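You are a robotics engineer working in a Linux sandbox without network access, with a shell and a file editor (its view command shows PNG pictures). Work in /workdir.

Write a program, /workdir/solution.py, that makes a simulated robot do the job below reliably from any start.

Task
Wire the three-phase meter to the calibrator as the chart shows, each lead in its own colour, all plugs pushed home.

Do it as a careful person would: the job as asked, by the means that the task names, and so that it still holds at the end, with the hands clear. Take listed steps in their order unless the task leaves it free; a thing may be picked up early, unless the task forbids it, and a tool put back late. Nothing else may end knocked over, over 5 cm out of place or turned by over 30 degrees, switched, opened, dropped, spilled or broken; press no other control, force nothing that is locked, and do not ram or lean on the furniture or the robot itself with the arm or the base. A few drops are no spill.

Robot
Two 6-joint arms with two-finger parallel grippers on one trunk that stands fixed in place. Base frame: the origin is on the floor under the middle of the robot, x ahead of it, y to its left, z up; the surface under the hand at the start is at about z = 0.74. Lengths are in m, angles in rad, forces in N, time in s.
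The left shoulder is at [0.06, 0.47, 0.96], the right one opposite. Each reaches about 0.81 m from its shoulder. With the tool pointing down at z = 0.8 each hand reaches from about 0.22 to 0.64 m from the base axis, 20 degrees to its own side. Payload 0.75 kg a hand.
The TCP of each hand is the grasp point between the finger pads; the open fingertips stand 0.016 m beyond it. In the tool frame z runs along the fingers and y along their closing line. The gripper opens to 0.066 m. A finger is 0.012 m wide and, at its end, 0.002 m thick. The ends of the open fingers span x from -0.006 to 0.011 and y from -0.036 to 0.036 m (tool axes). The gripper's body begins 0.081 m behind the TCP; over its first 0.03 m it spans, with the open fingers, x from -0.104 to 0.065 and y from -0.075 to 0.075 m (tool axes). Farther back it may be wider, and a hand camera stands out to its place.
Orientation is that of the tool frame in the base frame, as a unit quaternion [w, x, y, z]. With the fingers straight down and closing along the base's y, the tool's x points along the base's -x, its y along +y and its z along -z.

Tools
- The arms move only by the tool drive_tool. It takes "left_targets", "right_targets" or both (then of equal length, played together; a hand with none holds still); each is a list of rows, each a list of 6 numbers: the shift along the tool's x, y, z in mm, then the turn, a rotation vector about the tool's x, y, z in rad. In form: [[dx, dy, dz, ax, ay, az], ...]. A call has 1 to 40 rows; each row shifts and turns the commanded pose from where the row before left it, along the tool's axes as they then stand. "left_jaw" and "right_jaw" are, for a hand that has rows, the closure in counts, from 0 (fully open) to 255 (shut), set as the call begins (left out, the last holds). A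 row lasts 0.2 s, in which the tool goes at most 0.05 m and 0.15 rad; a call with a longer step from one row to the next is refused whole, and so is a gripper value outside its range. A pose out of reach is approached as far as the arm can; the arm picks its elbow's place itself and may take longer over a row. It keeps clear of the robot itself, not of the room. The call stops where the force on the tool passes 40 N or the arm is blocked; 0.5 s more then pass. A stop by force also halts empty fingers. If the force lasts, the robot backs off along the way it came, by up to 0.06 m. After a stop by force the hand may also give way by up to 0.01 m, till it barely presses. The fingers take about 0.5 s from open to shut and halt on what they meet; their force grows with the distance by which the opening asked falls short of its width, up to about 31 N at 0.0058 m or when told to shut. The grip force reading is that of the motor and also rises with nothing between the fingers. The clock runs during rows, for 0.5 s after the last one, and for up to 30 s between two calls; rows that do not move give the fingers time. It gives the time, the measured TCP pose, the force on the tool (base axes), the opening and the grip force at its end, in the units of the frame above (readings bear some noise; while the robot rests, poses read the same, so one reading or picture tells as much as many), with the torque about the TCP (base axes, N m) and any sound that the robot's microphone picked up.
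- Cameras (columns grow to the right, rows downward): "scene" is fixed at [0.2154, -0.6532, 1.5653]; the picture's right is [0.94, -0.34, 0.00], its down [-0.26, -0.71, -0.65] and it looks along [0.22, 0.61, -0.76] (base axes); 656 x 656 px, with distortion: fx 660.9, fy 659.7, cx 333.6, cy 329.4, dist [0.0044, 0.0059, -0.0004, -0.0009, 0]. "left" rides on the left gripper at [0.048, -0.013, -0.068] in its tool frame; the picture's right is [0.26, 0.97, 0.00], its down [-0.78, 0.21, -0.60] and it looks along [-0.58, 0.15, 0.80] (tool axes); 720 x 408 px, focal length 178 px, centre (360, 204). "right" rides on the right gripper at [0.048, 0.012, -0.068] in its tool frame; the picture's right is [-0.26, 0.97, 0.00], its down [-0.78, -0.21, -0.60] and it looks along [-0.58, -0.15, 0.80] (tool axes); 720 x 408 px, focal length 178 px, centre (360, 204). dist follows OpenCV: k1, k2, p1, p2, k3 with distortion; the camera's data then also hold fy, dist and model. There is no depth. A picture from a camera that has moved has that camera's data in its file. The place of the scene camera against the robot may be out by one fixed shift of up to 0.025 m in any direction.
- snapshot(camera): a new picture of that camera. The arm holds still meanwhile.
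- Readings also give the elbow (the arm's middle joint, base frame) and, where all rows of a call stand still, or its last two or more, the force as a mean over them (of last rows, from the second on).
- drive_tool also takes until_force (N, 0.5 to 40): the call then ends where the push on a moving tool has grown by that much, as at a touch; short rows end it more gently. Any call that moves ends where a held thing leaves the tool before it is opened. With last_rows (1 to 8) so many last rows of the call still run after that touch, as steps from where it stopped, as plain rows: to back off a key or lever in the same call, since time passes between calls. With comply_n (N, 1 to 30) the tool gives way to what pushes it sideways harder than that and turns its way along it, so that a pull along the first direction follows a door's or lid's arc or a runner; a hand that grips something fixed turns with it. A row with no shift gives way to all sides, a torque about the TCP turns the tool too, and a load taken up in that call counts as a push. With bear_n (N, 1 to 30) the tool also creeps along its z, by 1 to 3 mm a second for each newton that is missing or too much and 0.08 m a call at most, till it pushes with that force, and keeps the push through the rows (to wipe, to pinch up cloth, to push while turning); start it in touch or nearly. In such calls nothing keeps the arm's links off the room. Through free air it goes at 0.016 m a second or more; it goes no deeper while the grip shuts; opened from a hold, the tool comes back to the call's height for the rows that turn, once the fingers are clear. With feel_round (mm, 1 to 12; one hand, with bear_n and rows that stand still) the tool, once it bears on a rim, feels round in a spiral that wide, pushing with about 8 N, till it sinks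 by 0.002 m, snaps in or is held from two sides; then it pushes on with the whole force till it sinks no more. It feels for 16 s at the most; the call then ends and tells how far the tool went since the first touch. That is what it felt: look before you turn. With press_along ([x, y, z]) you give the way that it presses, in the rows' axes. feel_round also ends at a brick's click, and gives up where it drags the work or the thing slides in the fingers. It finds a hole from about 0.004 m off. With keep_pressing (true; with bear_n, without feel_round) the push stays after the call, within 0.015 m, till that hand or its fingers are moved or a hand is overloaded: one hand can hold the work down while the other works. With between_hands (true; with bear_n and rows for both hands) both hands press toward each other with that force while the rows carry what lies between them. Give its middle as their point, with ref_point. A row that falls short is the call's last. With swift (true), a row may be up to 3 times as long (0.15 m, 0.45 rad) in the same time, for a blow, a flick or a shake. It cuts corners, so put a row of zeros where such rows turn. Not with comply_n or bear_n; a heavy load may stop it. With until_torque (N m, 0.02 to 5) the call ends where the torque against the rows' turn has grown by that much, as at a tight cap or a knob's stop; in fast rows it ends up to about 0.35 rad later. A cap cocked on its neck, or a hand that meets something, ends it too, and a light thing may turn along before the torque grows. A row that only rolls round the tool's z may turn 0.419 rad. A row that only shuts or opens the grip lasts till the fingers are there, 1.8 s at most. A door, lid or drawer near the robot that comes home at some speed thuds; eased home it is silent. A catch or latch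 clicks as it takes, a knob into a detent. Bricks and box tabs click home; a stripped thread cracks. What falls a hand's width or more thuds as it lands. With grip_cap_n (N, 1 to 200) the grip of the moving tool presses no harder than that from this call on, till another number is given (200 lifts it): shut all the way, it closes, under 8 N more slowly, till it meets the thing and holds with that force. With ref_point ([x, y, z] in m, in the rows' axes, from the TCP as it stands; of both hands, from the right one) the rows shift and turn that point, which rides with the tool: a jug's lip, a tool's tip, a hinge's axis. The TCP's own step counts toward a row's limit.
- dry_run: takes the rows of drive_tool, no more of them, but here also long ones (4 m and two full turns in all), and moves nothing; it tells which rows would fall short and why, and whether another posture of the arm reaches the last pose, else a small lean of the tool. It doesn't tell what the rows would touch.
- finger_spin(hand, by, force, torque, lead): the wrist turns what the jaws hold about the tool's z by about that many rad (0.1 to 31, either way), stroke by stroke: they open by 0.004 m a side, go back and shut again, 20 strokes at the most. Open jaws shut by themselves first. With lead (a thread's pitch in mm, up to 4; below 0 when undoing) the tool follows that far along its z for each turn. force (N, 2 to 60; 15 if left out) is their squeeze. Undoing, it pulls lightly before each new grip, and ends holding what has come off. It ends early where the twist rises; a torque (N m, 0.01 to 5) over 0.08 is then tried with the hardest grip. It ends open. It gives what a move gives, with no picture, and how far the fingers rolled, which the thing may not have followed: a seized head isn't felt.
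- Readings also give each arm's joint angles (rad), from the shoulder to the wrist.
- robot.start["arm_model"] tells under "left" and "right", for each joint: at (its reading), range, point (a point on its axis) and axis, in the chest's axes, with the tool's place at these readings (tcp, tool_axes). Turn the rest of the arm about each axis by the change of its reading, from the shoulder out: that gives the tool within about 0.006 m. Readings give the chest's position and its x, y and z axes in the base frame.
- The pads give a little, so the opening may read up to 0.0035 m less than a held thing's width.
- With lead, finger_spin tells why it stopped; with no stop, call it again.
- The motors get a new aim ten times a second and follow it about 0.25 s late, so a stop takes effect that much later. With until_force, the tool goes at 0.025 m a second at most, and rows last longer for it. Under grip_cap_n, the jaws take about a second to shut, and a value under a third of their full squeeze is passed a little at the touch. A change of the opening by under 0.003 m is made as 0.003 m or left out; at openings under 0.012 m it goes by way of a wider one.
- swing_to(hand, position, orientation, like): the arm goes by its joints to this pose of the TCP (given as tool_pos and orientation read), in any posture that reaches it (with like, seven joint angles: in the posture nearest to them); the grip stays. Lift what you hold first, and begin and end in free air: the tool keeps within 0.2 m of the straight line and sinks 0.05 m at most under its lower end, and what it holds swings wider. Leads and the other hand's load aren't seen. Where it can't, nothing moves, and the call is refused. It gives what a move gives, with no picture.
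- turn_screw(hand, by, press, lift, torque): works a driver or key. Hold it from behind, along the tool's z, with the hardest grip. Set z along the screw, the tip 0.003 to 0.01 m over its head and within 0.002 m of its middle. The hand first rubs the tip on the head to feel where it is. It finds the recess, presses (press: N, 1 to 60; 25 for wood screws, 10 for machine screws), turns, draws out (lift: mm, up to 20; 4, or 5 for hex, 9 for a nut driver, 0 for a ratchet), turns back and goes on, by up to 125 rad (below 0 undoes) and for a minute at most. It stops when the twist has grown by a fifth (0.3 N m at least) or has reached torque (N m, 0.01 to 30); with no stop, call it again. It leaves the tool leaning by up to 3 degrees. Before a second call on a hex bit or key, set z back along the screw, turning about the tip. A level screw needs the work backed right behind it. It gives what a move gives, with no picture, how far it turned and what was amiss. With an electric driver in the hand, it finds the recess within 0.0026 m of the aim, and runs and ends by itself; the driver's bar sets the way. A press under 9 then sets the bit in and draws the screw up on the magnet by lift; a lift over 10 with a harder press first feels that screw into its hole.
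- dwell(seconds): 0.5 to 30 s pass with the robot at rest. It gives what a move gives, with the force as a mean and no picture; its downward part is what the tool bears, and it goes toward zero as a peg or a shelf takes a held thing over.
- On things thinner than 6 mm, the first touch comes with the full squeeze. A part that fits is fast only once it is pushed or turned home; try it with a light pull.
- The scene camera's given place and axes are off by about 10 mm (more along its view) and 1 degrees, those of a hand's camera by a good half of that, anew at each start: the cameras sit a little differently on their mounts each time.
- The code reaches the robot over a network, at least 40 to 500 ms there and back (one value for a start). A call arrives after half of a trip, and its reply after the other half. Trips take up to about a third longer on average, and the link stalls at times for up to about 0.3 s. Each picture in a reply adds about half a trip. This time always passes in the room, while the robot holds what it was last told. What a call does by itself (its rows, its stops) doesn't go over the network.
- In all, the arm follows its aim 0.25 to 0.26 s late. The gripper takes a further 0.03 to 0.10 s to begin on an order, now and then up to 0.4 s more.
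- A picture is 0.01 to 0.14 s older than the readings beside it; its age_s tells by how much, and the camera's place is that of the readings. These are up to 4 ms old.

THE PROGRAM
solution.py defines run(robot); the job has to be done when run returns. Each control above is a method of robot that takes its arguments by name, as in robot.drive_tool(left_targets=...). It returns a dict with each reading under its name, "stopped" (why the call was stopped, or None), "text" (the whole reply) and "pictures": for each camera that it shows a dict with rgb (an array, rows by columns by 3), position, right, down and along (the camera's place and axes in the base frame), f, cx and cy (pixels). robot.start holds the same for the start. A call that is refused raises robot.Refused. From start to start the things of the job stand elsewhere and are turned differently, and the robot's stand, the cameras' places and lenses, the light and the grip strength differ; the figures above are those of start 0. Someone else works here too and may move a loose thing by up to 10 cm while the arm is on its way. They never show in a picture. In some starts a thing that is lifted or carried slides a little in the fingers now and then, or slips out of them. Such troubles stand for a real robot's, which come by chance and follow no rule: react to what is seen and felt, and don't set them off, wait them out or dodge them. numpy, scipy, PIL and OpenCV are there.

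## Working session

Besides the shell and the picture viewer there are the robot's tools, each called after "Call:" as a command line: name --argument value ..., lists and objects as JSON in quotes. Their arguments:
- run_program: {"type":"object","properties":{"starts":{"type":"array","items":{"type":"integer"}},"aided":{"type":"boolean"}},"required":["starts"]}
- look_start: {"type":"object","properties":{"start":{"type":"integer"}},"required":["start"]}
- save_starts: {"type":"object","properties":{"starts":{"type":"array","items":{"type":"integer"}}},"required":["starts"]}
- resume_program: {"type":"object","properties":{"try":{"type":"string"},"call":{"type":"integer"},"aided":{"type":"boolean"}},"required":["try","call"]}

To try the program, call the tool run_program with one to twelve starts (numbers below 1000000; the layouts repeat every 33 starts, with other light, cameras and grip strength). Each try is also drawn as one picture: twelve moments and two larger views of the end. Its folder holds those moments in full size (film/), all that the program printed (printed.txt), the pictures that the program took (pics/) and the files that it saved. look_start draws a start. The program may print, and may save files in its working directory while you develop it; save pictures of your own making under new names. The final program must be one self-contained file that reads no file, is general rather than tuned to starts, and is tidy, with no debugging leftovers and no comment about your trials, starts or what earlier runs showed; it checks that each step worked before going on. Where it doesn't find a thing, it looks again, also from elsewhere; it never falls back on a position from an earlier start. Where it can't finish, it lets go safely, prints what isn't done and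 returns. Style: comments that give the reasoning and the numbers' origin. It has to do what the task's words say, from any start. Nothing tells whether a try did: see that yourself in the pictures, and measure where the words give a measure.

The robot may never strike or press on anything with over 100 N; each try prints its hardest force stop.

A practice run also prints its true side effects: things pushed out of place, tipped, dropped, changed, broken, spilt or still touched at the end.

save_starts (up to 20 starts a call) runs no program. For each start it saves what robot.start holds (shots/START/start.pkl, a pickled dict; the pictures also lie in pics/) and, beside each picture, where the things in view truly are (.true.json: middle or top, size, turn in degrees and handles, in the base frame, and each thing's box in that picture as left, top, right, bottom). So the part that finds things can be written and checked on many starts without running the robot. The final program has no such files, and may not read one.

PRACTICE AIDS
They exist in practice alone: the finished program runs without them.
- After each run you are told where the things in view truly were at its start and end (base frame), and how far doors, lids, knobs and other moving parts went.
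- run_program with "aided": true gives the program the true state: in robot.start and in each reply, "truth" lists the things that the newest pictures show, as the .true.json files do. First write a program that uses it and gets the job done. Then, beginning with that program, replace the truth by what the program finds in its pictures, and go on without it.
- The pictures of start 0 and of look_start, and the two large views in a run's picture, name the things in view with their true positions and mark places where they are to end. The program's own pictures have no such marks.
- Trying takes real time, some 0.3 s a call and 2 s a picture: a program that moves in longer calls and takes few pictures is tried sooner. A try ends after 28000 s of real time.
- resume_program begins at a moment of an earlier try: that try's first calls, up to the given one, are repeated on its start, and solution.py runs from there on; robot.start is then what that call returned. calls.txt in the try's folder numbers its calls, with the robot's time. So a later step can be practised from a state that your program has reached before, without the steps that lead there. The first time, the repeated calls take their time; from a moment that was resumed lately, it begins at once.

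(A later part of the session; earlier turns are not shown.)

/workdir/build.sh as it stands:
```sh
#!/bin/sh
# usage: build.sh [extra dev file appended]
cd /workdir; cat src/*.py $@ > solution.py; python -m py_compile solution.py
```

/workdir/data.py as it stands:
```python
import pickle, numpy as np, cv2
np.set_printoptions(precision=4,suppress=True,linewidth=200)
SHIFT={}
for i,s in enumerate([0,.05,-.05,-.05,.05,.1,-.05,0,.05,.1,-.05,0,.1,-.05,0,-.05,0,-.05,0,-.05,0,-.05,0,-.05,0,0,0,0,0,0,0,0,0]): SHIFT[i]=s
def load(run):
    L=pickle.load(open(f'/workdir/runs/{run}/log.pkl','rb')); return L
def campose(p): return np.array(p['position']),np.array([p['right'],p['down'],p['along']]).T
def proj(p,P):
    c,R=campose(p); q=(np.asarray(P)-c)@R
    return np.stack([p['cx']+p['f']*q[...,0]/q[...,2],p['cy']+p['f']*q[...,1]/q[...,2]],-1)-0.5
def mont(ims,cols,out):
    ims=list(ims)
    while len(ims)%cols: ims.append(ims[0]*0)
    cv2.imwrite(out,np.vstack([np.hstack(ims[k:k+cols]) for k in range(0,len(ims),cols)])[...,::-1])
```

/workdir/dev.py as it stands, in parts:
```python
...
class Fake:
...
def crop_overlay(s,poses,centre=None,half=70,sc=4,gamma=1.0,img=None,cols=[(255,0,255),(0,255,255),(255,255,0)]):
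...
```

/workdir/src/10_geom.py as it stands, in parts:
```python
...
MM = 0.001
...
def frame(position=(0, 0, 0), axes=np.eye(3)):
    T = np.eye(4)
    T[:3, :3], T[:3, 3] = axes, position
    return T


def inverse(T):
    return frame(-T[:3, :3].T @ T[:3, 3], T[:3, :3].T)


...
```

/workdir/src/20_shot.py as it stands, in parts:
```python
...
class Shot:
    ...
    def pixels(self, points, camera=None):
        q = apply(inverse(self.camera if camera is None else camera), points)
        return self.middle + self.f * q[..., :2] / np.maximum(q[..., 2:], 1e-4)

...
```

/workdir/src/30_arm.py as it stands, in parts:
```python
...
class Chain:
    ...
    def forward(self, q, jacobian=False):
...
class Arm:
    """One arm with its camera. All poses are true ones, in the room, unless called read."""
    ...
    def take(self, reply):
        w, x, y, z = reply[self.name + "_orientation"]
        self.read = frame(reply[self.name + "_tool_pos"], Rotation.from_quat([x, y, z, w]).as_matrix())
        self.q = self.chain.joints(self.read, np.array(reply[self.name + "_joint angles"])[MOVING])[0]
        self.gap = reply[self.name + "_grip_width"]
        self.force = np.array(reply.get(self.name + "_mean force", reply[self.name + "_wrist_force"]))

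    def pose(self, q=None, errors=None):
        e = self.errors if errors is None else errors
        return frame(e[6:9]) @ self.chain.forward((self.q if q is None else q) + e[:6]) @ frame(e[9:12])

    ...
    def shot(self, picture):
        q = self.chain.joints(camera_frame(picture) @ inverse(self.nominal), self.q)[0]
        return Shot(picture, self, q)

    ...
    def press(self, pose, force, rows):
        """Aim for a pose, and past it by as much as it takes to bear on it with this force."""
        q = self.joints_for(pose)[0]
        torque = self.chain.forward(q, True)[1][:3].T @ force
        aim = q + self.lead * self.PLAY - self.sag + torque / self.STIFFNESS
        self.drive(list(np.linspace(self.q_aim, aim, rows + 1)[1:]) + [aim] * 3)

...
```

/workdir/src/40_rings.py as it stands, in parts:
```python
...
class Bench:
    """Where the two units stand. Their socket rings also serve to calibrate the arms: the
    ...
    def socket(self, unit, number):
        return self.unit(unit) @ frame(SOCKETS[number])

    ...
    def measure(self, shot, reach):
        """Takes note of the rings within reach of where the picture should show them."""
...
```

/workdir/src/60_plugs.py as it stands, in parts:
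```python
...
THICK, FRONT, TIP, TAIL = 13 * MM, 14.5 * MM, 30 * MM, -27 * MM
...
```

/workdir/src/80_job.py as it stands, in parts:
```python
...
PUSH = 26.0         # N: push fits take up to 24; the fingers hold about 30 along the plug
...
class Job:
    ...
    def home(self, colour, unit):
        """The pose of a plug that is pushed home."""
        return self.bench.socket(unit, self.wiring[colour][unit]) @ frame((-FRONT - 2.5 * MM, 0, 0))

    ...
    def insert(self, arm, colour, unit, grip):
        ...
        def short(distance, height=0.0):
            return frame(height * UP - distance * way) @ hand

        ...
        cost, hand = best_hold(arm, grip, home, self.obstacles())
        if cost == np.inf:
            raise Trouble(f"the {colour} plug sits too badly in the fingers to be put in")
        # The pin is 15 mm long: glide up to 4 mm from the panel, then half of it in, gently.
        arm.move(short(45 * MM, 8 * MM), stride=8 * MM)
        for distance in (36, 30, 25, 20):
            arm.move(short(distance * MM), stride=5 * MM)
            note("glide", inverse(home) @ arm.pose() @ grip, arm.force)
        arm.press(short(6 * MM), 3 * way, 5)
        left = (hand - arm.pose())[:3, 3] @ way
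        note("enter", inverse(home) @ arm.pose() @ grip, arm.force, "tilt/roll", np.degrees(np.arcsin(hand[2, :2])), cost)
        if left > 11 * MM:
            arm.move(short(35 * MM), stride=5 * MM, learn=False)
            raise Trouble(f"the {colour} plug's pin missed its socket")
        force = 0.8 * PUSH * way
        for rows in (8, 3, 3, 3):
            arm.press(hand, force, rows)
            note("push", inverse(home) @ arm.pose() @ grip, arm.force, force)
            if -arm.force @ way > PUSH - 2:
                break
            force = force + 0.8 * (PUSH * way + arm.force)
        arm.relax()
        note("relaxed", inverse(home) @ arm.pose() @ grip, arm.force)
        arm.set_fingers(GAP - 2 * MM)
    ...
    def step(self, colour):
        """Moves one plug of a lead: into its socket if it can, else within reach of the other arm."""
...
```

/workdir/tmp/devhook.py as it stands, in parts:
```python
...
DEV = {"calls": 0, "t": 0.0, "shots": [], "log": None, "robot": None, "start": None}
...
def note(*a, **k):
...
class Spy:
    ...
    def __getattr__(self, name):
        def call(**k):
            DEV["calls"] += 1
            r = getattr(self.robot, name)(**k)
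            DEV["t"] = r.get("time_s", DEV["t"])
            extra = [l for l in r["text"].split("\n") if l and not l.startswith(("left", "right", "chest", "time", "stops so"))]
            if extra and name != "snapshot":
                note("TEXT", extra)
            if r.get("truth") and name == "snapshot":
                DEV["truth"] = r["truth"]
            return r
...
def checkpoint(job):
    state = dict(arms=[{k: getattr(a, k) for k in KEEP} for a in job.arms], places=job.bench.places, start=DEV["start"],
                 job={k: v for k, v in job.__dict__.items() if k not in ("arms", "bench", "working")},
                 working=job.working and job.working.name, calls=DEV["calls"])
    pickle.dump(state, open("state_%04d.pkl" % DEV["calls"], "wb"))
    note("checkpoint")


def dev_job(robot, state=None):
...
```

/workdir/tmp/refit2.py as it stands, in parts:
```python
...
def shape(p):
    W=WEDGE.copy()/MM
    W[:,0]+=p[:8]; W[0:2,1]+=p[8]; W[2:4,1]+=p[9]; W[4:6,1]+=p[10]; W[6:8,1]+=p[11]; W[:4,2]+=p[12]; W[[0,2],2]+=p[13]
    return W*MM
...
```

```bash
cd /workdir && sed -i 's/"stops so")/"stops so", "head pan")/' tmp/devhook.py; cat > tmp/t.py <<'E'
import pickle,glob,sys
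for s in (0,3,5):
    print('start',s); last={}
    for f in sorted(glob.glob(f'/workdir/runs/015_start{s}/shot_*.pkl')):
        d=pickle.load(open(f,'rb'))
        t=d['truth']
        if not t: continue
        if s==0 and not last: print(t[0]); print([x['name'] for x in t])
        for x in t:
            n=x['name']
            if 'lead' in n or 'plug' in n: continue
            key={k:v for k,v in x.items() if k in('middle','top','turn','turn_deg')}
            if last.get(n)!=key:
                if n in last: print(f[-8:-4],n,last[n],key)
                last[n]=key
    print({n:v for n,v in last.items() if 'meter' in n or 'calib' in n})
E
python tmp/t.py | cut -c1-600
```

```text
start 0
{'name': 'red lead', 'centre': [0.433, 0.241, 0.751], 'corners': [[0.34, 0.247, 0.75], [0.34, 0.235, 0.75], [0.53, 0.227, 0.754], [0.53, 0.255, 0.754]], 'top_z': 0.754}
['red lead', 'red plug', 'red plug', 'yellow lead', 'yellow plug', 'yellow plug', 'blue lead', 'blue plug', 'blue plug', 'black lead', 'black plug', 'black plug', 'green lead', 'green plug', 'green plug', 'white lead']
{'name': 'red lead', 'centre': [0.433, 0.241, 0.751], 'corners': [[0.34, 0.247, 0.75], [0.34, 0.235, 0.75], [0.53, 0.227, 0.754], [0.53, 0.255, 0.754]], 'top_z': 0.754}
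['red lead', 'red plug', 'red plug', 'yellow lead', 'yellow plug', 'yellow plug', 'blue lead', 'blue plug', 'blue plug', 'black lead', 'black plug', 'black plug', 'green lead', 'green plug', 'green plug', 'white lead']
{'name': 'red lead', 'centre': [0.433, 0.241, 0.751], 'corners': [[0.34, 0.247, 0.75], [0.34, 0.235, 0.75], [0.53, 0.227, 0.754], [0.53, 0.255, 0.754]], 'top_z': 0.754}
['red lead', 'red plug', 'red plug', 'yellow lead', 'yellow plug', 'yellow plug', 'blue lead', 'blue plug', 'blue plug', 'black lead', 'black plug', 'black plug', 'green lead', 'green plug', 'green plug', 'white lead']
{'name': 'red lead', 'centre': [0.433, 0.241, 0.751], 'corners': [[0.34, 0.247, 0.75], [0.34, 0.235, 0.75], [0.53, 0.227, 0.754], [0.53, 0.255, 0.754]], 'top_z': 0.754}
['red lead', 'red plug', 'red plug', 'yellow lead', 'yellow plug', 'yellow plug', 'blue lead', 'blue plug', 'blue plug', 'black lead', 'black plug', 'black plug', 'green lead', 'green plug', 'green plug', 'white lead']
{'name': 'red lead', 'centre': [0.433, 0.241, 0.751], 'corners': [[0.34, 0.247, 0.75], [0.34, 0.235, 0.75], [0.53, 0.227, 0.754], [0.53, 0.255, 0.754]], 'top_z': 0.754}
['red lead', 'red plug', 'red plug', 'yellow lead', 'yellow plug', 'yellow plug', 'blue lead', 'blue plug', 'blue plug', 'black lead', 'black plug', 'black plug', 'green lead', 'green plug', 'green plug', 'white lead']
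{'name': 'red lead', 'centre': [0.433, 0.241, 0.751], 'corners': [[0.34, 0.247, 0.75], [0.34, 0.235, 0.75], [0.53, 0.227, 0.754], [0.53, 0.255, 0.754]], 'top_z': 0.754}
['red lead', 'red plug', 'red plug', 'yellow lead', 'yellow plug', 'yellow plug', 'blue lead', 'blue plug', 'blue plug', 'black lead', 'black plug', 'black plug', 'green lead', 'green plug', 'green plug', 'white lead']
{'name': 'red lead', 'centre': [0.433, 0.241, 0.751], 'corners': [[0.34, 0.247, 0.75], [0.34, 0.235, 0.75], [0.53, 0.227, 0.754], [0.53, 0.255, 0.754]], 'top_z': 0.754}
['red lead', 'red plug', 'red plug', 'yellow lead', 'yellow plug', 'yellow plug', 'blue lead', 'blue plug', 'blue plug', 'black lead', 'black plug', 'black plug', 'green lead', 'green plug', 'green plug', 'white lead']
{'name': 'red lead', 'centre': [0.433, 0.241, 0.751], 'corners': [[0.34, 0.247, 0.75], [0.34, 0.235, 0.75], [0.53, 0.227, 0.754], [0.53, 0.255, 0.754]], 'top_z': 0.754}
['red lead', 'red plug', 'red plug', 'yellow lead', 'yellow plug', 'yellow plug', 'blue lead', 'blue plug', 'blue plug', 'black lead', 'black plug', 'black plug', 'green lead', 'green plug', 'green plug', 'white lead']
{'name': 'red lead', 'centre': [0.433, 0.241, 0.751], 'corners': [[0.34, 0.247, 0.75], [0.34, 0.235, 0.75], [0.53, 0.227, 0.754], [0.53, 0.255, 0.754]], 'top_z': 0.754}
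['red lead', 'red plug', 'red plug', 'yellow lead', 'yellow plug', 'yellow plug', 'blue lead', 'blue plug', 'blue plug', 'black lead', 'black plug', 'black plug', 'green lead', 'green plug', 'green plug', 'white lead']
{'name': 'red lead', 'centre': [0.433, 0.241, 0.751], 'corners': [[0.34, 0.247, 0.75], [0.34, 0.235, 0.75], [0.53, 0.227, 0.754], [0.53, 0.255, 0.754]], 'top_z': 0.754}
['red lead', 'red plug', 'red plug', 'yellow lead', 'yellow plug', 'yellow plug', 'blue lead', 'blue plug', 'blue plug', 'black lead', 'black plug', 'black plug', 'green lead', 'green plug', 'green plug', 'white lead']
{'name': 'red lead', 'centre': [0.433, 0.241, 0.751], 'corners': [[0.34, 0.247, 0.75], [0.34, 0.235, 0.75], [0.53, 0.227, 0.754], [0.53, 0.255, 0.754]], 'top_z': 0.754}
['red lead', 'red plug', 'red plug', 'yellow lead', 'yellow plug', 'yellow plug', 'blue lead', 'blue plug', 'blue plug', 'black lead', 'black plug', 'black plug', 'green lead', 'green plug', 'green plug', 'white lead']
{'name': 'red lead', 'centre': [0.433, 0.241, 0.751], 'corners': [[0.34, 0.247, 0.75], [0.34, 0.235, 0.75], [0.53, 0.227, 0.754], [0.53, 0.255, 0.754]], 'top_z': 0.754}
['red lead', 'red plug', 'red plug', 'yellow lead', 'yellow plug', 'yellow plug', 'blue lead', 'blue plug', 'blue plug', 'black lead', 'black plug', 'black plug', 'green lead', 'green plug', 'green plug', 'white lead']
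{'name': 'red lead', 'centre': [0.433, 0.241, 0.751], 'corners': [[0.34, 0.247, 0.75], [0.34, 0.235, 0.75], [0.53, 0.227, 0.754], [0.53, 0.255, 0.754]], 'top_z': 0.754}
['red lead', 'red plug', 'red plug', 'yellow lead', 'yellow plug', 'yellow plug', 'blue lead', 'blue plug', 'blue plug', 'black lead', 'black plug', 'black plug', 'green lead', 'green plug', 'green plug', 'white lead']
{'name': 'red lead', 'centre': [0.433, 0.241, 0.751], 'corners': [[0.34, 0.247, 0.75], [0.34, 0.235, 0.75], [0.53, 0.227, 0.754], [0.53, 0.255, 0.754]], 'top_z': 0.754}
['red lead', 'red plug', 'red plug', 'yellow lead', 'yellow plug', 'yellow plug', 'blue lead', 'blue plug', 'blue plug', 'black lead', 'black plug', 'black plug', 'green lead', 'green plug', 'green plug', 'white lead']
{'name': 'red lead', 'centre': [0.433, 0.241, 0.751], 'corners': [[0.34, 0.247, 0.75], [0.34, 0.235, 0.75], [0.53, 0.227, 0.754], [0.53, 0.255, 0.754]], 'top_z': 0.754}
['red lead', 'red plug', 'red plug', 'yellow lead', 'yellow plug', 'yellow plug', 'blue lead', 'blue plug', 'blue plug', 'black lead', 'black plug', 'black plug', 'green lead', 'green plug', 'green plug', 'white lead']
{'name': 'red lead', 'centre': [0.433, 0.241, 0.751], 'corners': [[0.34, 0.247, 0.75], [0.34, 0.235, 0.75], [0.53, 0.227, 0.754], [0.53, 0.255, 0.754]], 'top_z': 0.754}
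['red lead', 'red plug', 'red plug', 'yellow lead', 'yellow plug', 'yellow plug', 'blue lead', 'blue plug', 'blue plug', 'black lead', 'black plug', 'black plug', 'green lead', 'green plug', 'green plug', 'white lead']
{'name': 'red lead', 'centre': [0.433, 0.241, 0.751], 'corners': [[0.34, 0.247, 0.75], [0.34, 0.235, 0.75], [0.53, 0.227, 0.754], [0.53, 0.255, 0.754]], 'top_z': 0.754}
['red lead', 'red plug', 'red plug', 'yellow lead', 'yellow plug', 'yellow plug', 'blue lead', 'blue plug', 'blue plug', 'black lead', 'black plug', 'black plug', 'green lead', 'green plug', 'green plug', 'white lead']
{'name': 'red lead', 'centre': [0.433, 0.241, 0.751], 'corners': [[0.34, 0.247, 0.75], [0.34, 0.235, 0.75], [0.53, 0.227, 0.754], [0.53, 0.255, 0.754]], 'top_z': 0.754}
['red lead', 'red plug', 'red plug', 'yellow lead', 'yellow plug', 'yellow plug', 'blue lead', 'blue plug', 'blue plug', 'black lead', 'black plug', 'black plug', 'green lead', 'green plug', 'green plug', 'white lead']
{'name': 'red lead', 'centre': [0.433, 0.241, 0.751], 'corners': [[0.34, 0.247, 0.75], [0.34, 0.235, 0.75], [0.53, 0.227, 0.754], [0.53, 0.255, 0.754]], 'top_z': 0.754}
['red lead', 'red plug', 'red plug', 'yellow lead', 'yellow plug', 'yellow plug', 'blue lead', 'blue plug', 'blue plug', 'black lead', 'black plug', 'black plug', 'green lead', 'green plug', 'green plug', 'white lead']
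{'name': 'red lead', 'centre': [0.433, 0.241, 0.751], 'corners': [[0.34, 0.247, 0.75], [0.34, 0.235, 0.75], [0.53, 0.227, 0.754], [0.53, 0.255, 0.754]], 'top_z': 0.754}
['red lead', 'red plug', 'red plug', 'yellow lead', 'yellow plug', 'yellow plug', 'blue lead', 'blue plug', 'blue plug', 'black lead', 'black plug', 'black plug', 'green lead', 'green plug', 'green plug', 'white lead']
{'name': 'red lead', 'centre': [0.433, 0.241, 0.751], 'corners': [[0.34, 0.247, 0.75], [0.34, 0.235, 0.75], [0.53, 0.227, 0.754], [0.53, 0.255, 0.754]], 'top_z': 0.754}
['red lead', 'red plug', 'red plug', 'yellow lead', 'yellow plug', 'yellow plug', 'blue lead', 'blue plug', 'blue plug', 'black lead', 'black plug', 'black plug', 'green lead', 'green plug', 'green plug', 'white lead']
{'name': 'red lead', 'centre': [0.433, 0.241, 0.751], 'corners': [[0.34, 0.247, 0.75], [0.34, 0.235, 0.75], [0.53, 0.227, 0.754], [0.53, 0.255, 0.754]], 'top_z': 0.754}
['red lead', 'red plug', 'red plug', 'yellow lead', 'yellow plug', 'yellow plug', 'blue lead', 'blue plug', 'blue plug', 'black lead', 'black plug', 'black plug', 'green lead', 'green plug', 'green plug', 'white lead']
{'name': 'red lead', 'centre': [0.433, 0.241, 0.751], 'corners': [[0.34, 0.247, 0.75], [0.34, 0.235, 0.75], [0.53, 0.227, 0.754], [0.53, 0.255, 0.754]], 'top_z': 0.754}
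['red lead', 'red plug', 'red plug', 'yellow lead', 'yellow plug', 'yellow plug', 'blue lead', 'blue plug', 'blue plug', 'black lead', 'black plug', 'black plug', 'green lead', 'green plug', 'green plug', 'white lead']
{'name': 'red lead', 'centre': [0.433, 0.241, 0.751], 'corners': [[0.34, 0.247, 0.75], [0.34, 0.235, 0.75], [0.53, 0.227, 0.754], [0.53, 0.255, 0.754]], 'top_z': 0.754}
['red lead', 'red plug', 'red plug', 'yellow lead', 'yellow plug', 'yellow plug', 'blue lead', 'blue plug', 'blue plug', 'black lead', 'black plug', 'black plug', 'green lead', 'green plug', 'green plug', 'white lead']
{'name': 'red lead', 'centre': [0.433, 0.241, 0.751], 'corners': [[0.34, 0.247, 0.75], [0.34, 0.235, 0.75], [0.53, 0.227, 0.754], [0.53, 0.255, 0.754]], 'top_z': 0.754}
['red lead', 'red plug', 'red plug', 'yellow lead', 'yellow plug', 'yellow plug', 'blue lead', 'blue plug', 'blue plug', 'black lead', 'black plug', 'black plug', 'green lead', 'green plug', 'green plug', 'white lead']
{'name': 'red lead', 'centre': [0.433, 0.241, 0.751], 'corners': [[0.34, 0.247, 0.75], [0.34, 0.235, 0.75], [0.53, 0.227, 0.754], [0.53, 0.255, 0.754]], 'top_z': 0.754}
['red lead', 'red plug', 'red plug', 'yellow lead', 'yellow plug', 'yellow plug', 'blue lead', 'blue plug', 'blue plug', 'black lead', 'black plug', 'black plug', 'green lead', 'green plug', 'green plug', 'white lead']
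{'name': 'red lead', 'centre': [0.433, 0.241, 0.751], 'corners': [[0.34, 0.247, 0.75], [0.34, 0.235, 0.75], [0.53, 0.227, 0.754], [0.53, 0.255, 0.754]], 'top_z': 0.754}
['red lead', 'red plug', 'red plug', 'yellow lead', 'yellow plug', 'yellow plug', 'blue lead', 'blue plug', 'blue plug', 'black lead', 'black plug', 'black plug', 'green lead', 'green plug', 'green plug', 'white lead']
{'name': 'red lead', 'centre': [0.433, 0.241, 0.751], 'corners': [[0.34, 0.247, 0.75], [0.34, 0.235, 0.75], [0.53, 0.227, 0.754], [0.53, 0.255, 0.754]], 'top_z': 0.754}
['red lead', 'red plug', 'red plug', 'yellow lead', 'yellow plug', 'yellow plug', 'blue lead', 'blue plug', 'blue plug', 'black lead', 'black plug', 'black plug', 'green lead', 'green plug', 'green plug', 'white lead']
{'name': 'red lead', 'centre': [0.433, 0.241, 0.751], 'corners': [[0.34, 0.247, 0.75], [0.34, 0.235, 0.75], [0.53, 0.227, 0.754], [0.53, 0.255, 0.754]], 'top_z': 0.754}
['red lead', 'red plug', 'red plug', 'yellow lead', 'yellow plug', 'yellow plug', 'blue lead', 'blue plug', 'blue plug', 'black lead', 'black plug', 'black plug', 'green lead', 'green plug', 'green plug', 'white lead']
{'name': 'red lead', 'centre': [0.433, 0.241, 0.751], 'corners': [[0.34, 0.247, 0.75], [0.34, 0.235, 0.75], [0.53, 0.227, 0.754], [0.53, 0.255, 0.754]], 'top_z': 0.754}
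['red lead', 'red plug', 'red plug', 'yellow lead', 'yellow plug', 'yellow plug', 'blue lead', 'blue plug', 'blue plug', 'black lead', 'black plug', 'black plug', 'green lead', 'green plug', 'green plug', 'white lead']
{'name': 'red lead', 'centre': [0.433, 0.241, 0.751], 'corners': [[0.34, 0.247, 0.75], [0.34, 0.235, 0.75], [0.53, 0.227, 0.754], [0.53, 0.255, 0.754]], 'top_z': 0.754}
['red lead', 'red plug', 'red plug', 'yellow lead', 'yellow plug', 'yellow plug', 'blue lead', 'blue plug', 'blue plug', 'black lead', 'black plug', 'black plug', 'green lead', 'green plug', 'green plug', 'white lead']
{'name': 'red lead', 'centre': [0.433, 0.241, 0.751], 'corners': [[0.34, 0.247, 0.75], [0.34, 0.235, 0.75], [0.53, 0.227, 0.754], [0.53, 0.255, 0.754]], 'top_z': 0.754}
['red lead', 'red plug', 'red plug', 'yellow lead', 'yellow plug', 'yellow plug', 'blue lead', 'blue plug', 'blue plug', 'black lead', 'black plug', 'black plug', 'green lead', 'green plug', 'green plug', 'white lead']
{'name': 'red lead', 'centre': [0.433, 0.241, 0.751], 'corners': [[0.34, 0.247, 0.75], [0.34, 0.235, 0.75], [0.53, 0.227, 0.754], [0.53, 0.255, 0.754]], 'top_z': 0.754}
['red lead', 'red plug', 'red plug', 'yellow lead', 'yellow plug', 'yellow plug', 'blue lead', 'blue plug', 'blue plug', 'black lead', 'black plug', 'black plug', 'green lead', 'green plug', 'green plug', 'white lead']
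{'name': 'red lead', 'centre': [0.433, 0.241, 0.751], 'corners': [[0.34, 0.247, 0.75], [0.34, 0.235, 0.75], [0.53, 0.227, 0.754], [0.53, 0.255, 0.754]], 'top_z': 0.754}
['red lead', 'red plug', 'red plug', 'yellow lead', 'yellow plug', 'yellow plug', 'blue lead', 'blue plug', 'blue plug', 'black lead', 'black plug', 'black plug', 'green lead', 'green plug', 'green plug', 'white lead']
{'name': 'red lead', 'centre': [0.433, 0.241, 0.751], 'corners': [[0.34, 0.247, 0.75], [0.34, 0.235, 0.75], [0.53, 0.227, 0.754], [0.53, 0.255, 0.754]], 'top_z': 0.754}
['red lead', 'red plug', 'red plug', 'yellow lead', 'yellow plug', 'yellow plug', 'blue lead', 'blue plug', 'blue plug', 'black lead', 'black plug', 'black plug', 'green lead', 'green plug', 'white lead', 'white plug']
{'name': 'red lead', 'centre': [0.433, 0.241, 0.751], 'corners': [[0.34, 0.247, 0.75], [0.34, 0.235, 0.75], [0.53, 0.227, 0.754], [0.53, 0.255, 0.754]], 'top_z': 0.754}
['red lead', 'red plug', 'red plug', 'yellow lead', 'yellow plug', 'yellow plug', 'blue lead', 'blue plug', 'blue plug', 'black lead', 'black plug', 'black plug', 'green lead', 'green plug', 'green plug', 'white lead']
{'name': 'red lead', 'centre': [0.433, 0.241, 0.751], 'corners': [[0.34, 0.247, 0.75], [0.34, 0.235, 0.75], [0.53, 0.227, 0.754], [0.53, 0.255, 0.754]], 'top_z': 0.754}
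['red lead', 'red plug', 'red plug', 'yellow lead', 'yellow plug', 'yellow plug', 'blue lead', 'blue plug', 'blue plug', 'black lead', 'black plug', 'black plug', 'green lead', 'green plug', 'white lead', 'white plug']
{'name': 'red lead', 'centre': [0.433, 0.241, 0.751], 'corners': [[0.34, 0.247, 0.75], [0.34, 0.235, 0.75], [0.53, 0.227, 0.754], [0.53, 0.255, 0.754]], 'top_z': 0.754}
['red lead', 'red plug', 'red plug', 'yellow lead', 'yellow plug', 'yellow plug', 'blue lead', 'blue plug', 'blue plug', 'black lead', 'black plug', 'black plug', 'green lead', 'green plug', 'green plug', 'white lead']
{'name': 'red lead', 'centre': [0.433, 0.241, 0.751], 'corners': [[0.34, 0.247, 0.75], [0.34, 0.235, 0.75], [0.53, 0.227, 0.754], [0.53, 0.255, 0.754]], 'top_z': 0.754}
['red lead', 'red plug', 'red plug', 'yellow lead', 'yellow plug', 'yellow plug', 'blue lead', 'blue plug', 'blue plug', 'black lead', 'black plug', 'black plug', 'green lead', 'green plug', 'white lead', 'white plug']
{'name': 'red lead', 'centre': [0.433, 0.241, 0.751], 'corners': [[0.34, 0.247, 0.75], [0.34, 0.235, 0.75], [0.53, 0.227, 0.754], [0.53, 0.255, 0.754]], 'top_z': 0.754}
['red lead', 'red plug', 'red plug', 'yellow lead', 'yellow plug', 'yellow plug', 'blue lead', 'blue plug', 'blue plug', 'black lead', 'black plug', 'black plug', 'green lead', 'green plug', 'green plug', 'white lead']
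{'name': 'red lead', 'centre': [0.433, 0.241, 0.751], 'corners': [[0.34, 0.247, 0.75], [0.34, 0.235, 0.75], [0.53, 0.227, 0.754], [0.53, 0.255, 0.754]], 'top_z': 0.754}
['red lead', 'red plug', 'red plug', 'yellow lead', 'yellow plug', 'yellow plug', 'blue lead', 'blue plug', 'blue plug', 'black lead', 'black plug', 'black plug', 'green lead', 'green plug', 'white lead', 'white plug']
{'name': 'red lead', 'centre': [0.389, 0.147, 0.759], 'corners': [[0.317, 0.084, 0.764], [0.38, 0.032, 0.793], [0.53, 0.242, 0.754], [0.53, 0.242, 0.754]], 'top_z': 0.793}
['red lead', 'red plug', 'red plug', 'yellow lead', 'yellow plug', 'yellow plug', 'blue lead', 'blue plug', 'blue plug', 'black lead', 'black plug', 'black plug', 'green lead', 'green plug', 'green plug', 'white lead']
{'name': 'red lead', 'centre': [0.392, 0.162, 0.751], 'corners': [[0.322, 0.12, 0.75], [0.392, 0.039, 0.754], [0.53, 0.242, 0.754], [0.348, 0.207, 0.75]], 'top_z': 0.754}
['red lead', 'red plug', 'red plug', 'yellow lead', 'yellow plug', 'yellow plug', 'blue lead', 'blue plug', 'blue plug', 'black lead', 'black plug', 'black plug', 'green lead', 'green plug', 'white lead', 'white plug']
{'name': 'red lead', 'centre': [0.392, 0.162, 0.751], 'corners': [[0.322, 0.12, 0.75], [0.392, 0.039, 0.754], [0.53, 0.242, 0.754], [0.348, 0.207, 0.75]], 'top_z': 0.754}
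['red lead', 'red plug', 'red plug', 'yellow lead', 'yellow plug', 'yellow plug', 'blue lead', 'blue plug', 'blue plug', 'black lead', 'black plug', 'black plug', 'green lead', 'green plug', 'green plug', 'white lead']
{'name': 'red lead', 'centre': [0.392, 0.162, 0.751], 'corners': [[0.322, 0.12, 0.75], [0.392, 0.039, 0.754], [0.53, 0.242, 0.754], [0.348, 0.207, 0.75]], 'top_z': 0.754}
['red lead', 'red plug', 'red plug', 'yellow lead', 'yellow plug', 'yellow plug', 'blue lead', 'blue plug', 'blue plug', 'black lead', 'black plug', 'black plug', 'green lead', 'green plug', 'white lead', 'white plug']
{'name': 'red lead', 'centre': [0.329, 0.123, 0.756], 'corners': [[0.26, 0.158, 0.713], [0.4, 0.044, 0.754], [0.409, 0.117, 0.81], [0.274, 0.174, 0.717]], 'top_z': 0.81}
['red lead', 'red plug', 'red plug', 'yellow lead', 'yellow plug', 'yellow plug', 'blue lead', 'blue plug', 'blue plug', 'black lead', 'black plug', 'black plug', 'green lead', 'green plug', 'white lead', 'white plug']
{'name': 'red lead', 'centre': [0.363, 0.128, 0.757], 'corners': [[0.308, 0.136, 0.748], [0.397, 0.04, 0.754], [0.477, 0.116, 0.782], [0.315, 0.199, 0.749]], 'top_z': 0.782}
['red lead', 'red plug', 'red plug', 'yellow lead', 'yellow plug', 'yellow plug', 'blue lead', 'blue plug', 'blue plug', 'black lead', 'black plug', 'black plug', 'green lead', 'green plug', 'white lead', 'white plug']
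{'name': 'red lead', 'centre': [0.363, 0.128, 0.757], 'corners': [[0.308, 0.136, 0.748], [0.397, 0.04, 0.754], [0.477, 0.116, 0.782], [0.315, 0.199, 0.749]], 'top_z': 0.782}
['red lead', 'red plug', 'red plug', 'yellow lead', 'yellow plug', 'yellow plug', 'blue lead', 'blue plug', 'blue plug', 'black lead', 'black plug', 'black plug', 'green lead', 'green plug', 'green plug', 'white lead']
{'name': 'red lead', 'centre': [0.363, 0.128, 0.757], 'corners': [[0.308, 0.136, 0.748], [0.397, 0.04, 0.754], [0.477, 0.116, 0.782], [0.315, 0.199, 0.749]], 'top_z': 0.782}
['red lead', 'red plug', 'red plug', 'yellow lead', 'yellow plug', 'yellow plug', 'blue lead', 'blue plug', 'blue plug', 'black lead', 'black plug', 'black plug', 'green lead', 'green plug', 'green plug', 'white lead']
{'name': 'red lead', 'centre': [0.37, 0.0, 0.775], 'corners': [[0.34, -0.091, 0.787], [0.408, -0.127, 0.808], [0.477, 0.114, 0.782], [0.43, 0.106, 0.775]], 'top_z': 0.808}
['red lead', 'red plug', 'red plug', 'yellow lead', 'yellow plug', 'yellow plug', 'blue lead', 'blue plug', 'blue plug', 'black lead', 'black plug', 'black plug', 'green lead', 'green plug', 'green plug', 'white lead']
{'name': 'red lead', 'centre': [0.4, -0.008, 0.768], 'corners': [[0.412, 0.09, 0.771], [0.393, -0.09, 0.768], [0.479, -0.126, 0.783], [0.477, 0.114, 0.782]], 'top_z': 0.783}
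['red lead', 'red plug', 'red plug', 'yellow lead', 'yellow plug', 'yellow plug', 'blue lead', 'blue plug', 'blue plug', 'black lead', 'black plug', 'black plug', 'green lead', 'green plug', 'green plug', 'white lead']
{'name': 'red lead', 'centre': [0.4, -0.008, 0.768], 'corners': [[0.412, 0.09, 0.771], [0.393, -0.09, 0.768], [0.479, -0.126, 0.783], [0.477, 0.114, 0.782]], 'top_z': 0.783}
['red lead', 'red plug', 'red plug', 'yellow lead', 'yellow plug', 'yellow plug', 'blue lead', 'blue plug', 'blue plug', 'black lead', 'black plug', 'black plug', 'green lead', 'green plug', 'green plug', 'white lead']
{}
start 3
{}
start 5
{}
```

```bash
cd /workdir && cat >> dev.py <<'E'

def reload_shot(run, n):
    """shot n of a dev run -> (shot, bench, record)"""
    d=pickle.load(open(f'/workdir/runs/{run}/shot_{n:04d}.pkl','rb'))
    st=pickle.load(open(f'/workdir/runs/{run}/start.pkl','rb'))
    a=Arm(Fake(st),d['hand']); a.errors=d['errors']; a.q=d['q']; a.gap=d['gap']
    B=Bench(); B.places=d['places']
    return a.shot(d['picture']),B,d
def shots_of(run):
    return [int(f[-8:-4]) for f in sorted(glob.glob(f'/workdir/runs/{run}/shot_*.pkl'))]
def save(ims,cols=None,path='/workdir/tmp/a.png'):
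    import os
    if os.path.exists(path): os.remove(path)
    cols=cols or len(ims); h=max(i.shape[0] for i in ims); w=max(i.shape[1] for i in ims)
    out=np.zeros((h*-(-len(ims)//cols),w*cols,3),np.uint8)
    for k,i in enumerate(ims): out[k//cols*h:k//cols*h+i.shape[0],k%cols*w:k%cols*w+i.shape[1]]=i
    cv2.imwrite(path,out[...,::-1])
E
cat > tmp/t.py <<'E'
import sys; sys.path.insert(0,'/workdir')
from dev import *
ims=[]
for run,n,unit,k in (('015_start3',156,0,0),('015_start3',185,1,1),('015_start0',157,0,0),('015_start0',186,1,1),('015_start5',114,0,4),('015_start5',143,1,5)):
    s,B,d=reload_shot(run,n)
    B.measure(s,6*MM)
    if s in B.rings:
        u,num,uv=B.rings[s]
        P=np.array([B.socket(a,b)[:3,3] for a,b in zip(u,num)])
        J=(s.pixels(P+[MM,0,0])-s.pixels(P))
        r=uv-s.pixels(P)
        print(run,n,list(zip(u.tolist(),num.tolist())),'dx mm',((r*J).sum(1)/(J*J).sum(1)).round(1))
    home=B.socket(unit,k)@frame((-FRONT,0,0))
    ims.append(crop_overlay(s,[],centre=home,half=45,sc=5,gamma=0.7))
save(ims,3)
E
python tmp/t.py
```

```text
015_start3 156 [(1, 0), (0, 3), (0, 5)] dx mm [0.5 0.8 0.7]
015_start3 185 [(1, 2), (1, 4), (1, 5), (0, 1), (0, 2), (0, 3), (0, 4), (0, 5)] dx mm [0.9 0.6 0.6 0.6 0.8 0.9 1.1 0.8]
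015_start0 186 [(1, 2), (1, 5), (0, 1), (0, 2), (0, 3), (0, 4), (0, 5)] dx mm [0.7 0.3 0.8 1.  1.1 1.3 0.9]
015_start5 114 [(1, 1), (1, 2), (1, 3), (0, 3), (0, 4)] dx mm [0.  0.2 0.3 0.5 0.8]
015_start5 143 [(1, 0), (1, 1), (1, 2)] dx mm [1. 1. 1.]
```

View /workdir/tmp/a.png

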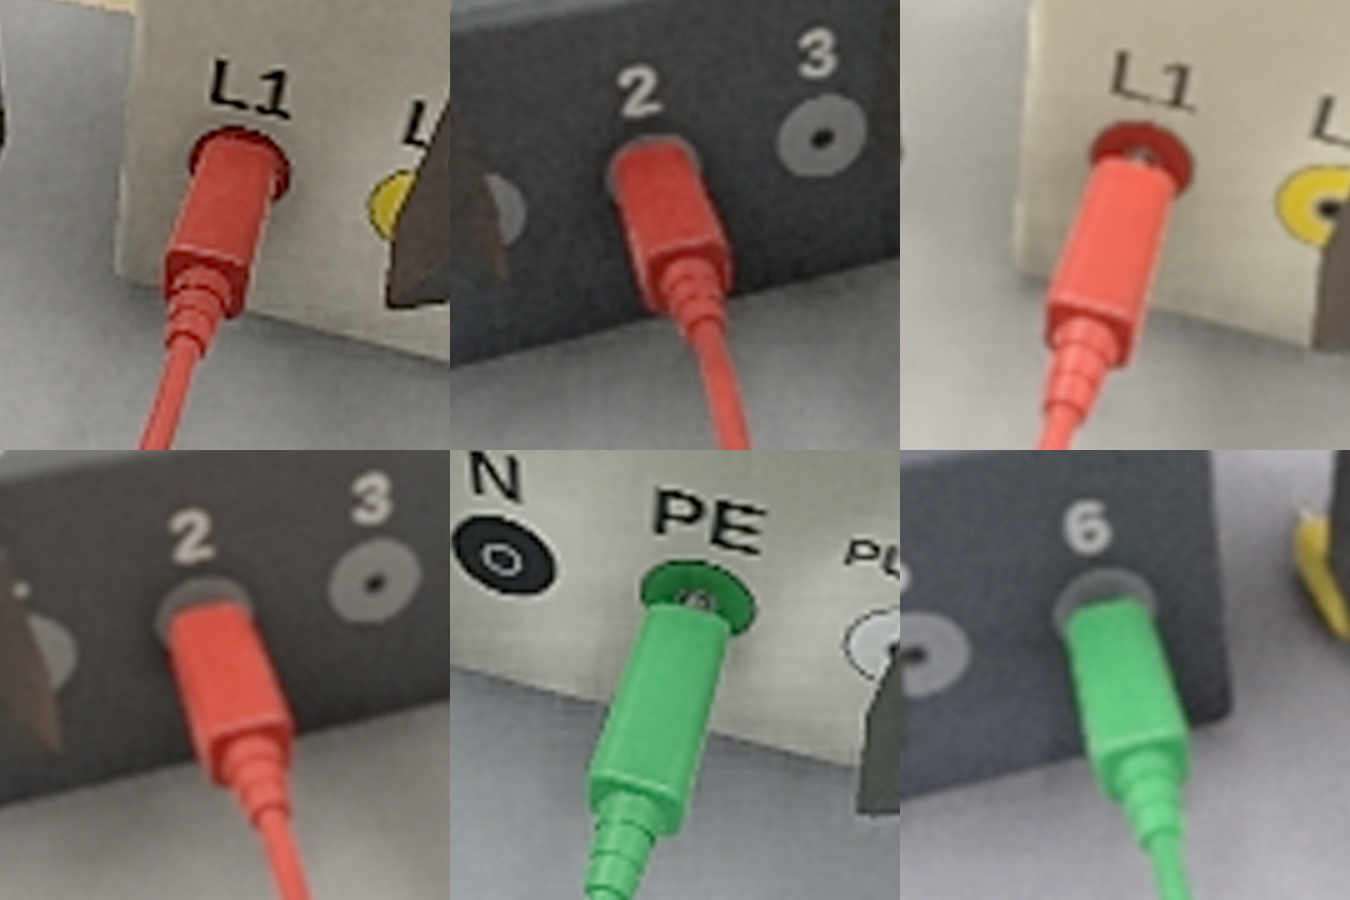

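```bash
cd /workdir
sed -n 146,153p runs/015_start0/calls.txt | cut -c1-200
python - <<'E'
import re
p='/workdir/src/80_job.py'
s=open(p).read()
s=s.replace("frame((-FRONT - 2.5 * MM, 0, 0))","frame((-FRONT, 0, 0))")
s=s.replace("""        force = 0.8 * PUSH * way
""","""        self.held = (colour, unit, grip, hand, home)
        checkpoint(self)
        if DEV.get("push"):
            return DEV["push"](self, arm, colour, unit, grip, hand, home)
        force = 0.8 * PUSH * way
""")
s=s.replace("arm.press(short(6 * MM), 3 * way, 5)","arm.press(short(9 * MM), 3 * way, 5)").replace("if left > 11 * MM","if left > 13.5 * MM")
open(p,'w').write(s)
E
cat > tmp/exp.py <<'E'


def raw(arm, home, grip, tag, rows, **k):
    r = arm.robot.drive_tool(**{arm.name + "_targets": rows}, **k)
    arm.take(r)
    note(tag, inverse(home) @ arm.pose() @ grip, arm.force, r[arm.name + "_wrist_torque"], r["stopped"], r[arm.name + "_gripper_force"])
    return r


def true_x(arm, colour):
    t = arm.robot.snapshot(camera=arm.name).get("truth") or []
    note("truth", [x.get("centre") or x.get("middle") for x in t if x["name"] == colour + " plug"])


def push_bear(job, arm, colour, unit, grip, hand, home):
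    along = (arm.pose()[:3, :3].T @ home[:3, 0]).tolist()
    for n in (12, 16, 20, 24, 28, 30):
        raw(arm, home, grip, "bear %d" % n, [[0] * 6] * 20, bear_n=n, press_along=along)
        true_x(arm, colour)
E
cat > tmp/run2.py <<'E'


def run(robot):
    job = dev_job(robot, "/workdir/runs/015_start0/state_0127.pkl")
    DEV["push"] = push_bear
    try:
        job.step("red")
    except Exception:
        note(traceback.format_exc())
E
./build.sh tmp/devhook.py tmp/exp.py tmp/run2.py
```

```text
146 257.2 s drive_tool
147 258.2 s drive_tool
148 260.4 s drive_tool
149 263.2 s drive_tool
150 265.0 s drive_tool
151 266.8 s drive_tool
152 268.6 s drive_tool
153 270.6 s drive_tool
```

Call:
resume_program --try "015_start0" --call 127 --aided true

```text
start 0: the program ran to its end; ended at 283 s after 33 calls; force stops 2, the hardest at 40 N; side effects: cal red lead a is still touched; picture: runs/016_start0/film.png
truly, at the start (base frame, m): red lead middle [0.433, 0.241, 0.751]; red plug middle [0.559, 0.255, 0.754], turned -90.0 degrees; red plug middle [0.559, 0.227, 0.754], turned -90.0 degrees; yellow lead middle [0.434, -0.325, 0.751]; yellow plug middle [0.56, -0.311, 0.754], turned -90.0 degrees; yellow plug middle [0.56, -0.339, 0.754], turned -90.0 degrees; blue lead middle [0.433, 0.297, 0.751]; blue plug middle [0.559, 0.311, 0.754], turned -90.0 degrees; blue plug middle [0.559, 0.283, 0.754], turned -90.0 degrees; black lead middle [0.434, -0.437, 0.751]; black plug middle [0.56, -0.423, 0.754], turned -90.0 degrees; black plug middle [0.56, -0.451, 0.754], turned -90.0 degrees; green lead middle [0.433, 0.185, 0.751]; green plug middle [0.559, 0.199, 0.754], turned -90.0 degrees; green plug middle [0.559, 0.171, 0.754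], turned -90.0 degrees; white lead middle [0.434, -0.381, 0.751]
truly, at the end (base frame, m): red lead middle [0.365, 0.127, 0.758]; red plug middle [0.51, 0.114, 0.783], turned -89.0 degrees; red plug middle [0.419, 0.021, 0.754], turned -130.0 degrees; yellow lead middle [0.434, -0.325, 0.751]; yellow plug middle [0.56, -0.311, 0.754], turned -90.0 degrees; yellow plug middle [0.56, -0.339, 0.754], turned -90.0 degrees; blue lead middle [0.434, 0.297, 0.751]; blue plug middle [0.56, 0.311, 0.754], turned -90.0 degrees; blue plug middle [0.56, 0.283, 0.754], turned -90.0 degrees; black lead middle [0.434, -0.437, 0.751]; black plug middle [0.56, -0.423, 0.754], turned -90.0 degrees; black plug middle [0.56, -0.451, 0.754], turned -90.0 degrees; green lead middle [0.344, -0.002, 0.755]; green plug middle [0.507, -0.013, 0.783], turned -91.0 degrees; green plug middle [0.392, -0.034, 0.756], turned -76.0 degrees; white lead middle [0.434, -0.381, 0.751]
```

```bash
cd /workdir && tail -n 22 runs/016_start0/note.txt | cut -c1-420
```

```text
139 246s shut 0.0119 <1.8 0.0 14.3 | -0.0 -157.7 -0.0>
142 252s in hand red <2.3 0.4 -2.2 | 0.9 -1.6 -0.2> 1 0.0119
144 255s glide <-35.4 1.1 -0.4 | 0.1 0.2 0.3> [-3.3  2.7  1. ]
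145 256s glide <-30.9 0.0 -0.1 | 0.1 -0.1 0.1> [-2.9  2.8  0. ]
146 257s glide <-24.8 -0.1 0.4 | 0.1 -0.1 0.1> [-2.8  1.8  1. ]
147 258s glide <-19.8 -0.4 -0.4 | 0.1 -0.0 0.1> [-2.1  2.5  1.1]
148 260s enter <-10.4 -0.4 -1.1 | -0.1 0.4 -0.2> [-5.84  3.33  0.34] tilt/roll [-20.73  -0.86] 0.2581
148 260s checkpoint
149 265s bear 12 <-3.3 -1.0 -2.0 | 0.4 1.2 -0.1> [-14.81   8.94   5.87] [0.13, -0.05, 0.21] None 31.2
150 265s truth [[0.507, 0.114, 0.785], [0.419, 0.021, 0.754]]
151 270s bear 16 <-1.2 -1.4 -3.1 | 0.8 1.8 -0.1> [-19.74  12.12   8.36] [0.05, -0.1, 0.16] None 30.9
152 270s truth [[0.509, 0.114, 0.784], [0.419, 0.021, 0.754]]
153 275s bear 20 <-0.5 -1.6 -3.7 | 1.1 2.4 -0.1> [-24.06  14.54  11.35] [0.19, 0.09, 0.21] None 31.4
154 275s truth [[0.509, 0.114, 0.783], [0.419, 0.021, 0.754]]
155 279s bear 24 <0.1 -1.7 -4.4 | 1.4 2.8 -0.2> [-28.88  17.73  13.53] [0.12, 0.08, 0.23] None 31.2
156 279s truth [[0.51, 0.114, 0.783], [0.419, 0.021, 0.754]]
157 281s TEXT ['stopped in row 3 (left hand): the force on the tool passed its limit at 40 N (the readings are from after the stop); the commanded pose is now the measured one']
157 281s bear 28 <-0.2 -1.3 -4.0 | 1.7 3.2 -0.1> [-30.11  18.16  14.18] [0.01, 0.06, 0.03] stopped in row 3 (left hand): the force on the tool passed its limit at 40 N (the readings are from after the stop); the commanded pose is now the measured one 31.3
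158 281s truth [[0.51, 0.114, 0.783], [0.419, 0.021, 0.754]]
159 282s TEXT ['stopped in row 6 (left hand): the force on the tool passed its limit at 40 N (the readings are from after the stop); the commanded pose is now the measured one']
159 282s bear 30 <1.2 -1.4 -5.0 | 3.6 5.9 -0.1> [-15.16  10.45   8.03] [0.04, 0.08, 0.02] stopped in row 6 (left hand): the force on the tool passed its limit at 40 N (the readings are from after the stop); the commanded pose is now the measured one 31.4
160 282s truth [[0.51, 0.114, 0.783], [0.419, 0.021, 0.754]]
```

```bash
cd /workdir && cat >> tmp/exp.py <<'E'


def push_own(job, arm, colour, unit, grip, hand, home):
    way = home[:3, 0]
    force = np.zeros(3)
    for goal in (10, 14, 17, 20, 22, 24, 26, 28, 30, 32, 34, 36):
        force = force + 1.0 * (goal * way + arm.force + [0, -2.5 * arm.side, -0.8]) if force.any() else goal * way
        try:
            arm.press(hand, force, 3)
        except Trouble as t:
            note(t)
            break
        J = arm.chain.forward(arm.q, True)[1]
        note("own", goal, inverse(home) @ arm.pose() @ grip, arm.force, force, "dq", (arm.q_aim - arm.q) * 1000, "tau", -J[:3].T @ arm.force,
             "off", inverse(arm.read) @ arm.aim)
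        if goal in (20, 26, 30, 36):
            true_x(arm, colour)
    true_x(arm, colour)


def resumed(robot, path):
    job = dev_job(robot, path)
    return (job, job.working) + job.held
E
cat > tmp/run2.py <<'E'


def run(robot):
    try:
        push_own(*resumed(robot, "/workdir/runs/016_start0/state_0148.pkl"))
    except Exception:
        note(traceback.format_exc())
E
./build.sh tmp/devhook.py tmp/exp.py tmp/run2.py
```

```text
(no output)
```

Call:
resume_program --try "016_start0" --call 148 --aided true

```text
start 0: the program ran to its end; ended at 281 s after 15 calls; force stops 0; side effects: cal red lead a is still touched; picture: runs/017_start0/film.png
truly, at the start (base frame, m): red lead middle [0.433, 0.241, 0.751]; red plug middle [0.559, 0.255, 0.754], turned -90.0 degrees; red plug middle [0.559, 0.227, 0.754], turned -90.0 degrees; yellow lead middle [0.434, -0.325, 0.751]; yellow plug middle [0.56, -0.311, 0.754], turned -90.0 degrees; yellow plug middle [0.56, -0.339, 0.754], turned -90.0 degrees; blue lead middle [0.433, 0.297, 0.751]; blue plug middle [0.559, 0.311, 0.754], turned -90.0 degrees; blue plug middle [0.559, 0.283, 0.754], turned -90.0 degrees; black lead middle [0.434, -0.437, 0.751]; black plug middle [0.56, -0.423, 0.754], turned -90.0 degrees; black plug middle [0.56, -0.451, 0.754], turned -90.0 degrees; green lead middle [0.433, 0.185, 0.751]; green plug middle [0.559, 0.199, 0.754], turned -90.0 degrees; green plug middle [0.559, 0.171, 0.754], turned -90.0 degrees; white lead middle [0.434, -0.381, 0.751]
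truly, at the end (base frame, m): red lead middle [0.365, 0.128, 0.759]; red plug middle [0.509, 0.115, 0.785], turned -89.0 degrees; red plug middle [0.419, 0.021, 0.754], turned -130.0 degrees; yellow lead middle [0.434, -0.325, 0.751]; yellow plug middle [0.56, -0.311, 0.754], turned -90.0 degrees; yellow plug middle [0.56, -0.339, 0.754], turned -90.0 degrees; blue lead middle [0.433, 0.297, 0.751]; blue plug middle [0.56, 0.311, 0.754], turned -90.0 degrees; blue plug middle [0.559, 0.283, 0.754], turned -90.0 degrees; black lead middle [0.434, -0.437, 0.751]; black plug middle [0.56, -0.423, 0.754], turned -90.0 degrees; black plug middle [0.56, -0.451, 0.754], turned -90.0 degrees; green lead middle [0.343, -0.002, 0.755]; green plug middle [0.507, -0.013, 0.783], turned -91.0 degrees; green plug middle [0.392, -0.033, 0.755], turned -76.0 degrees; white lead middle [0.434, -0.381, 0.751]
```

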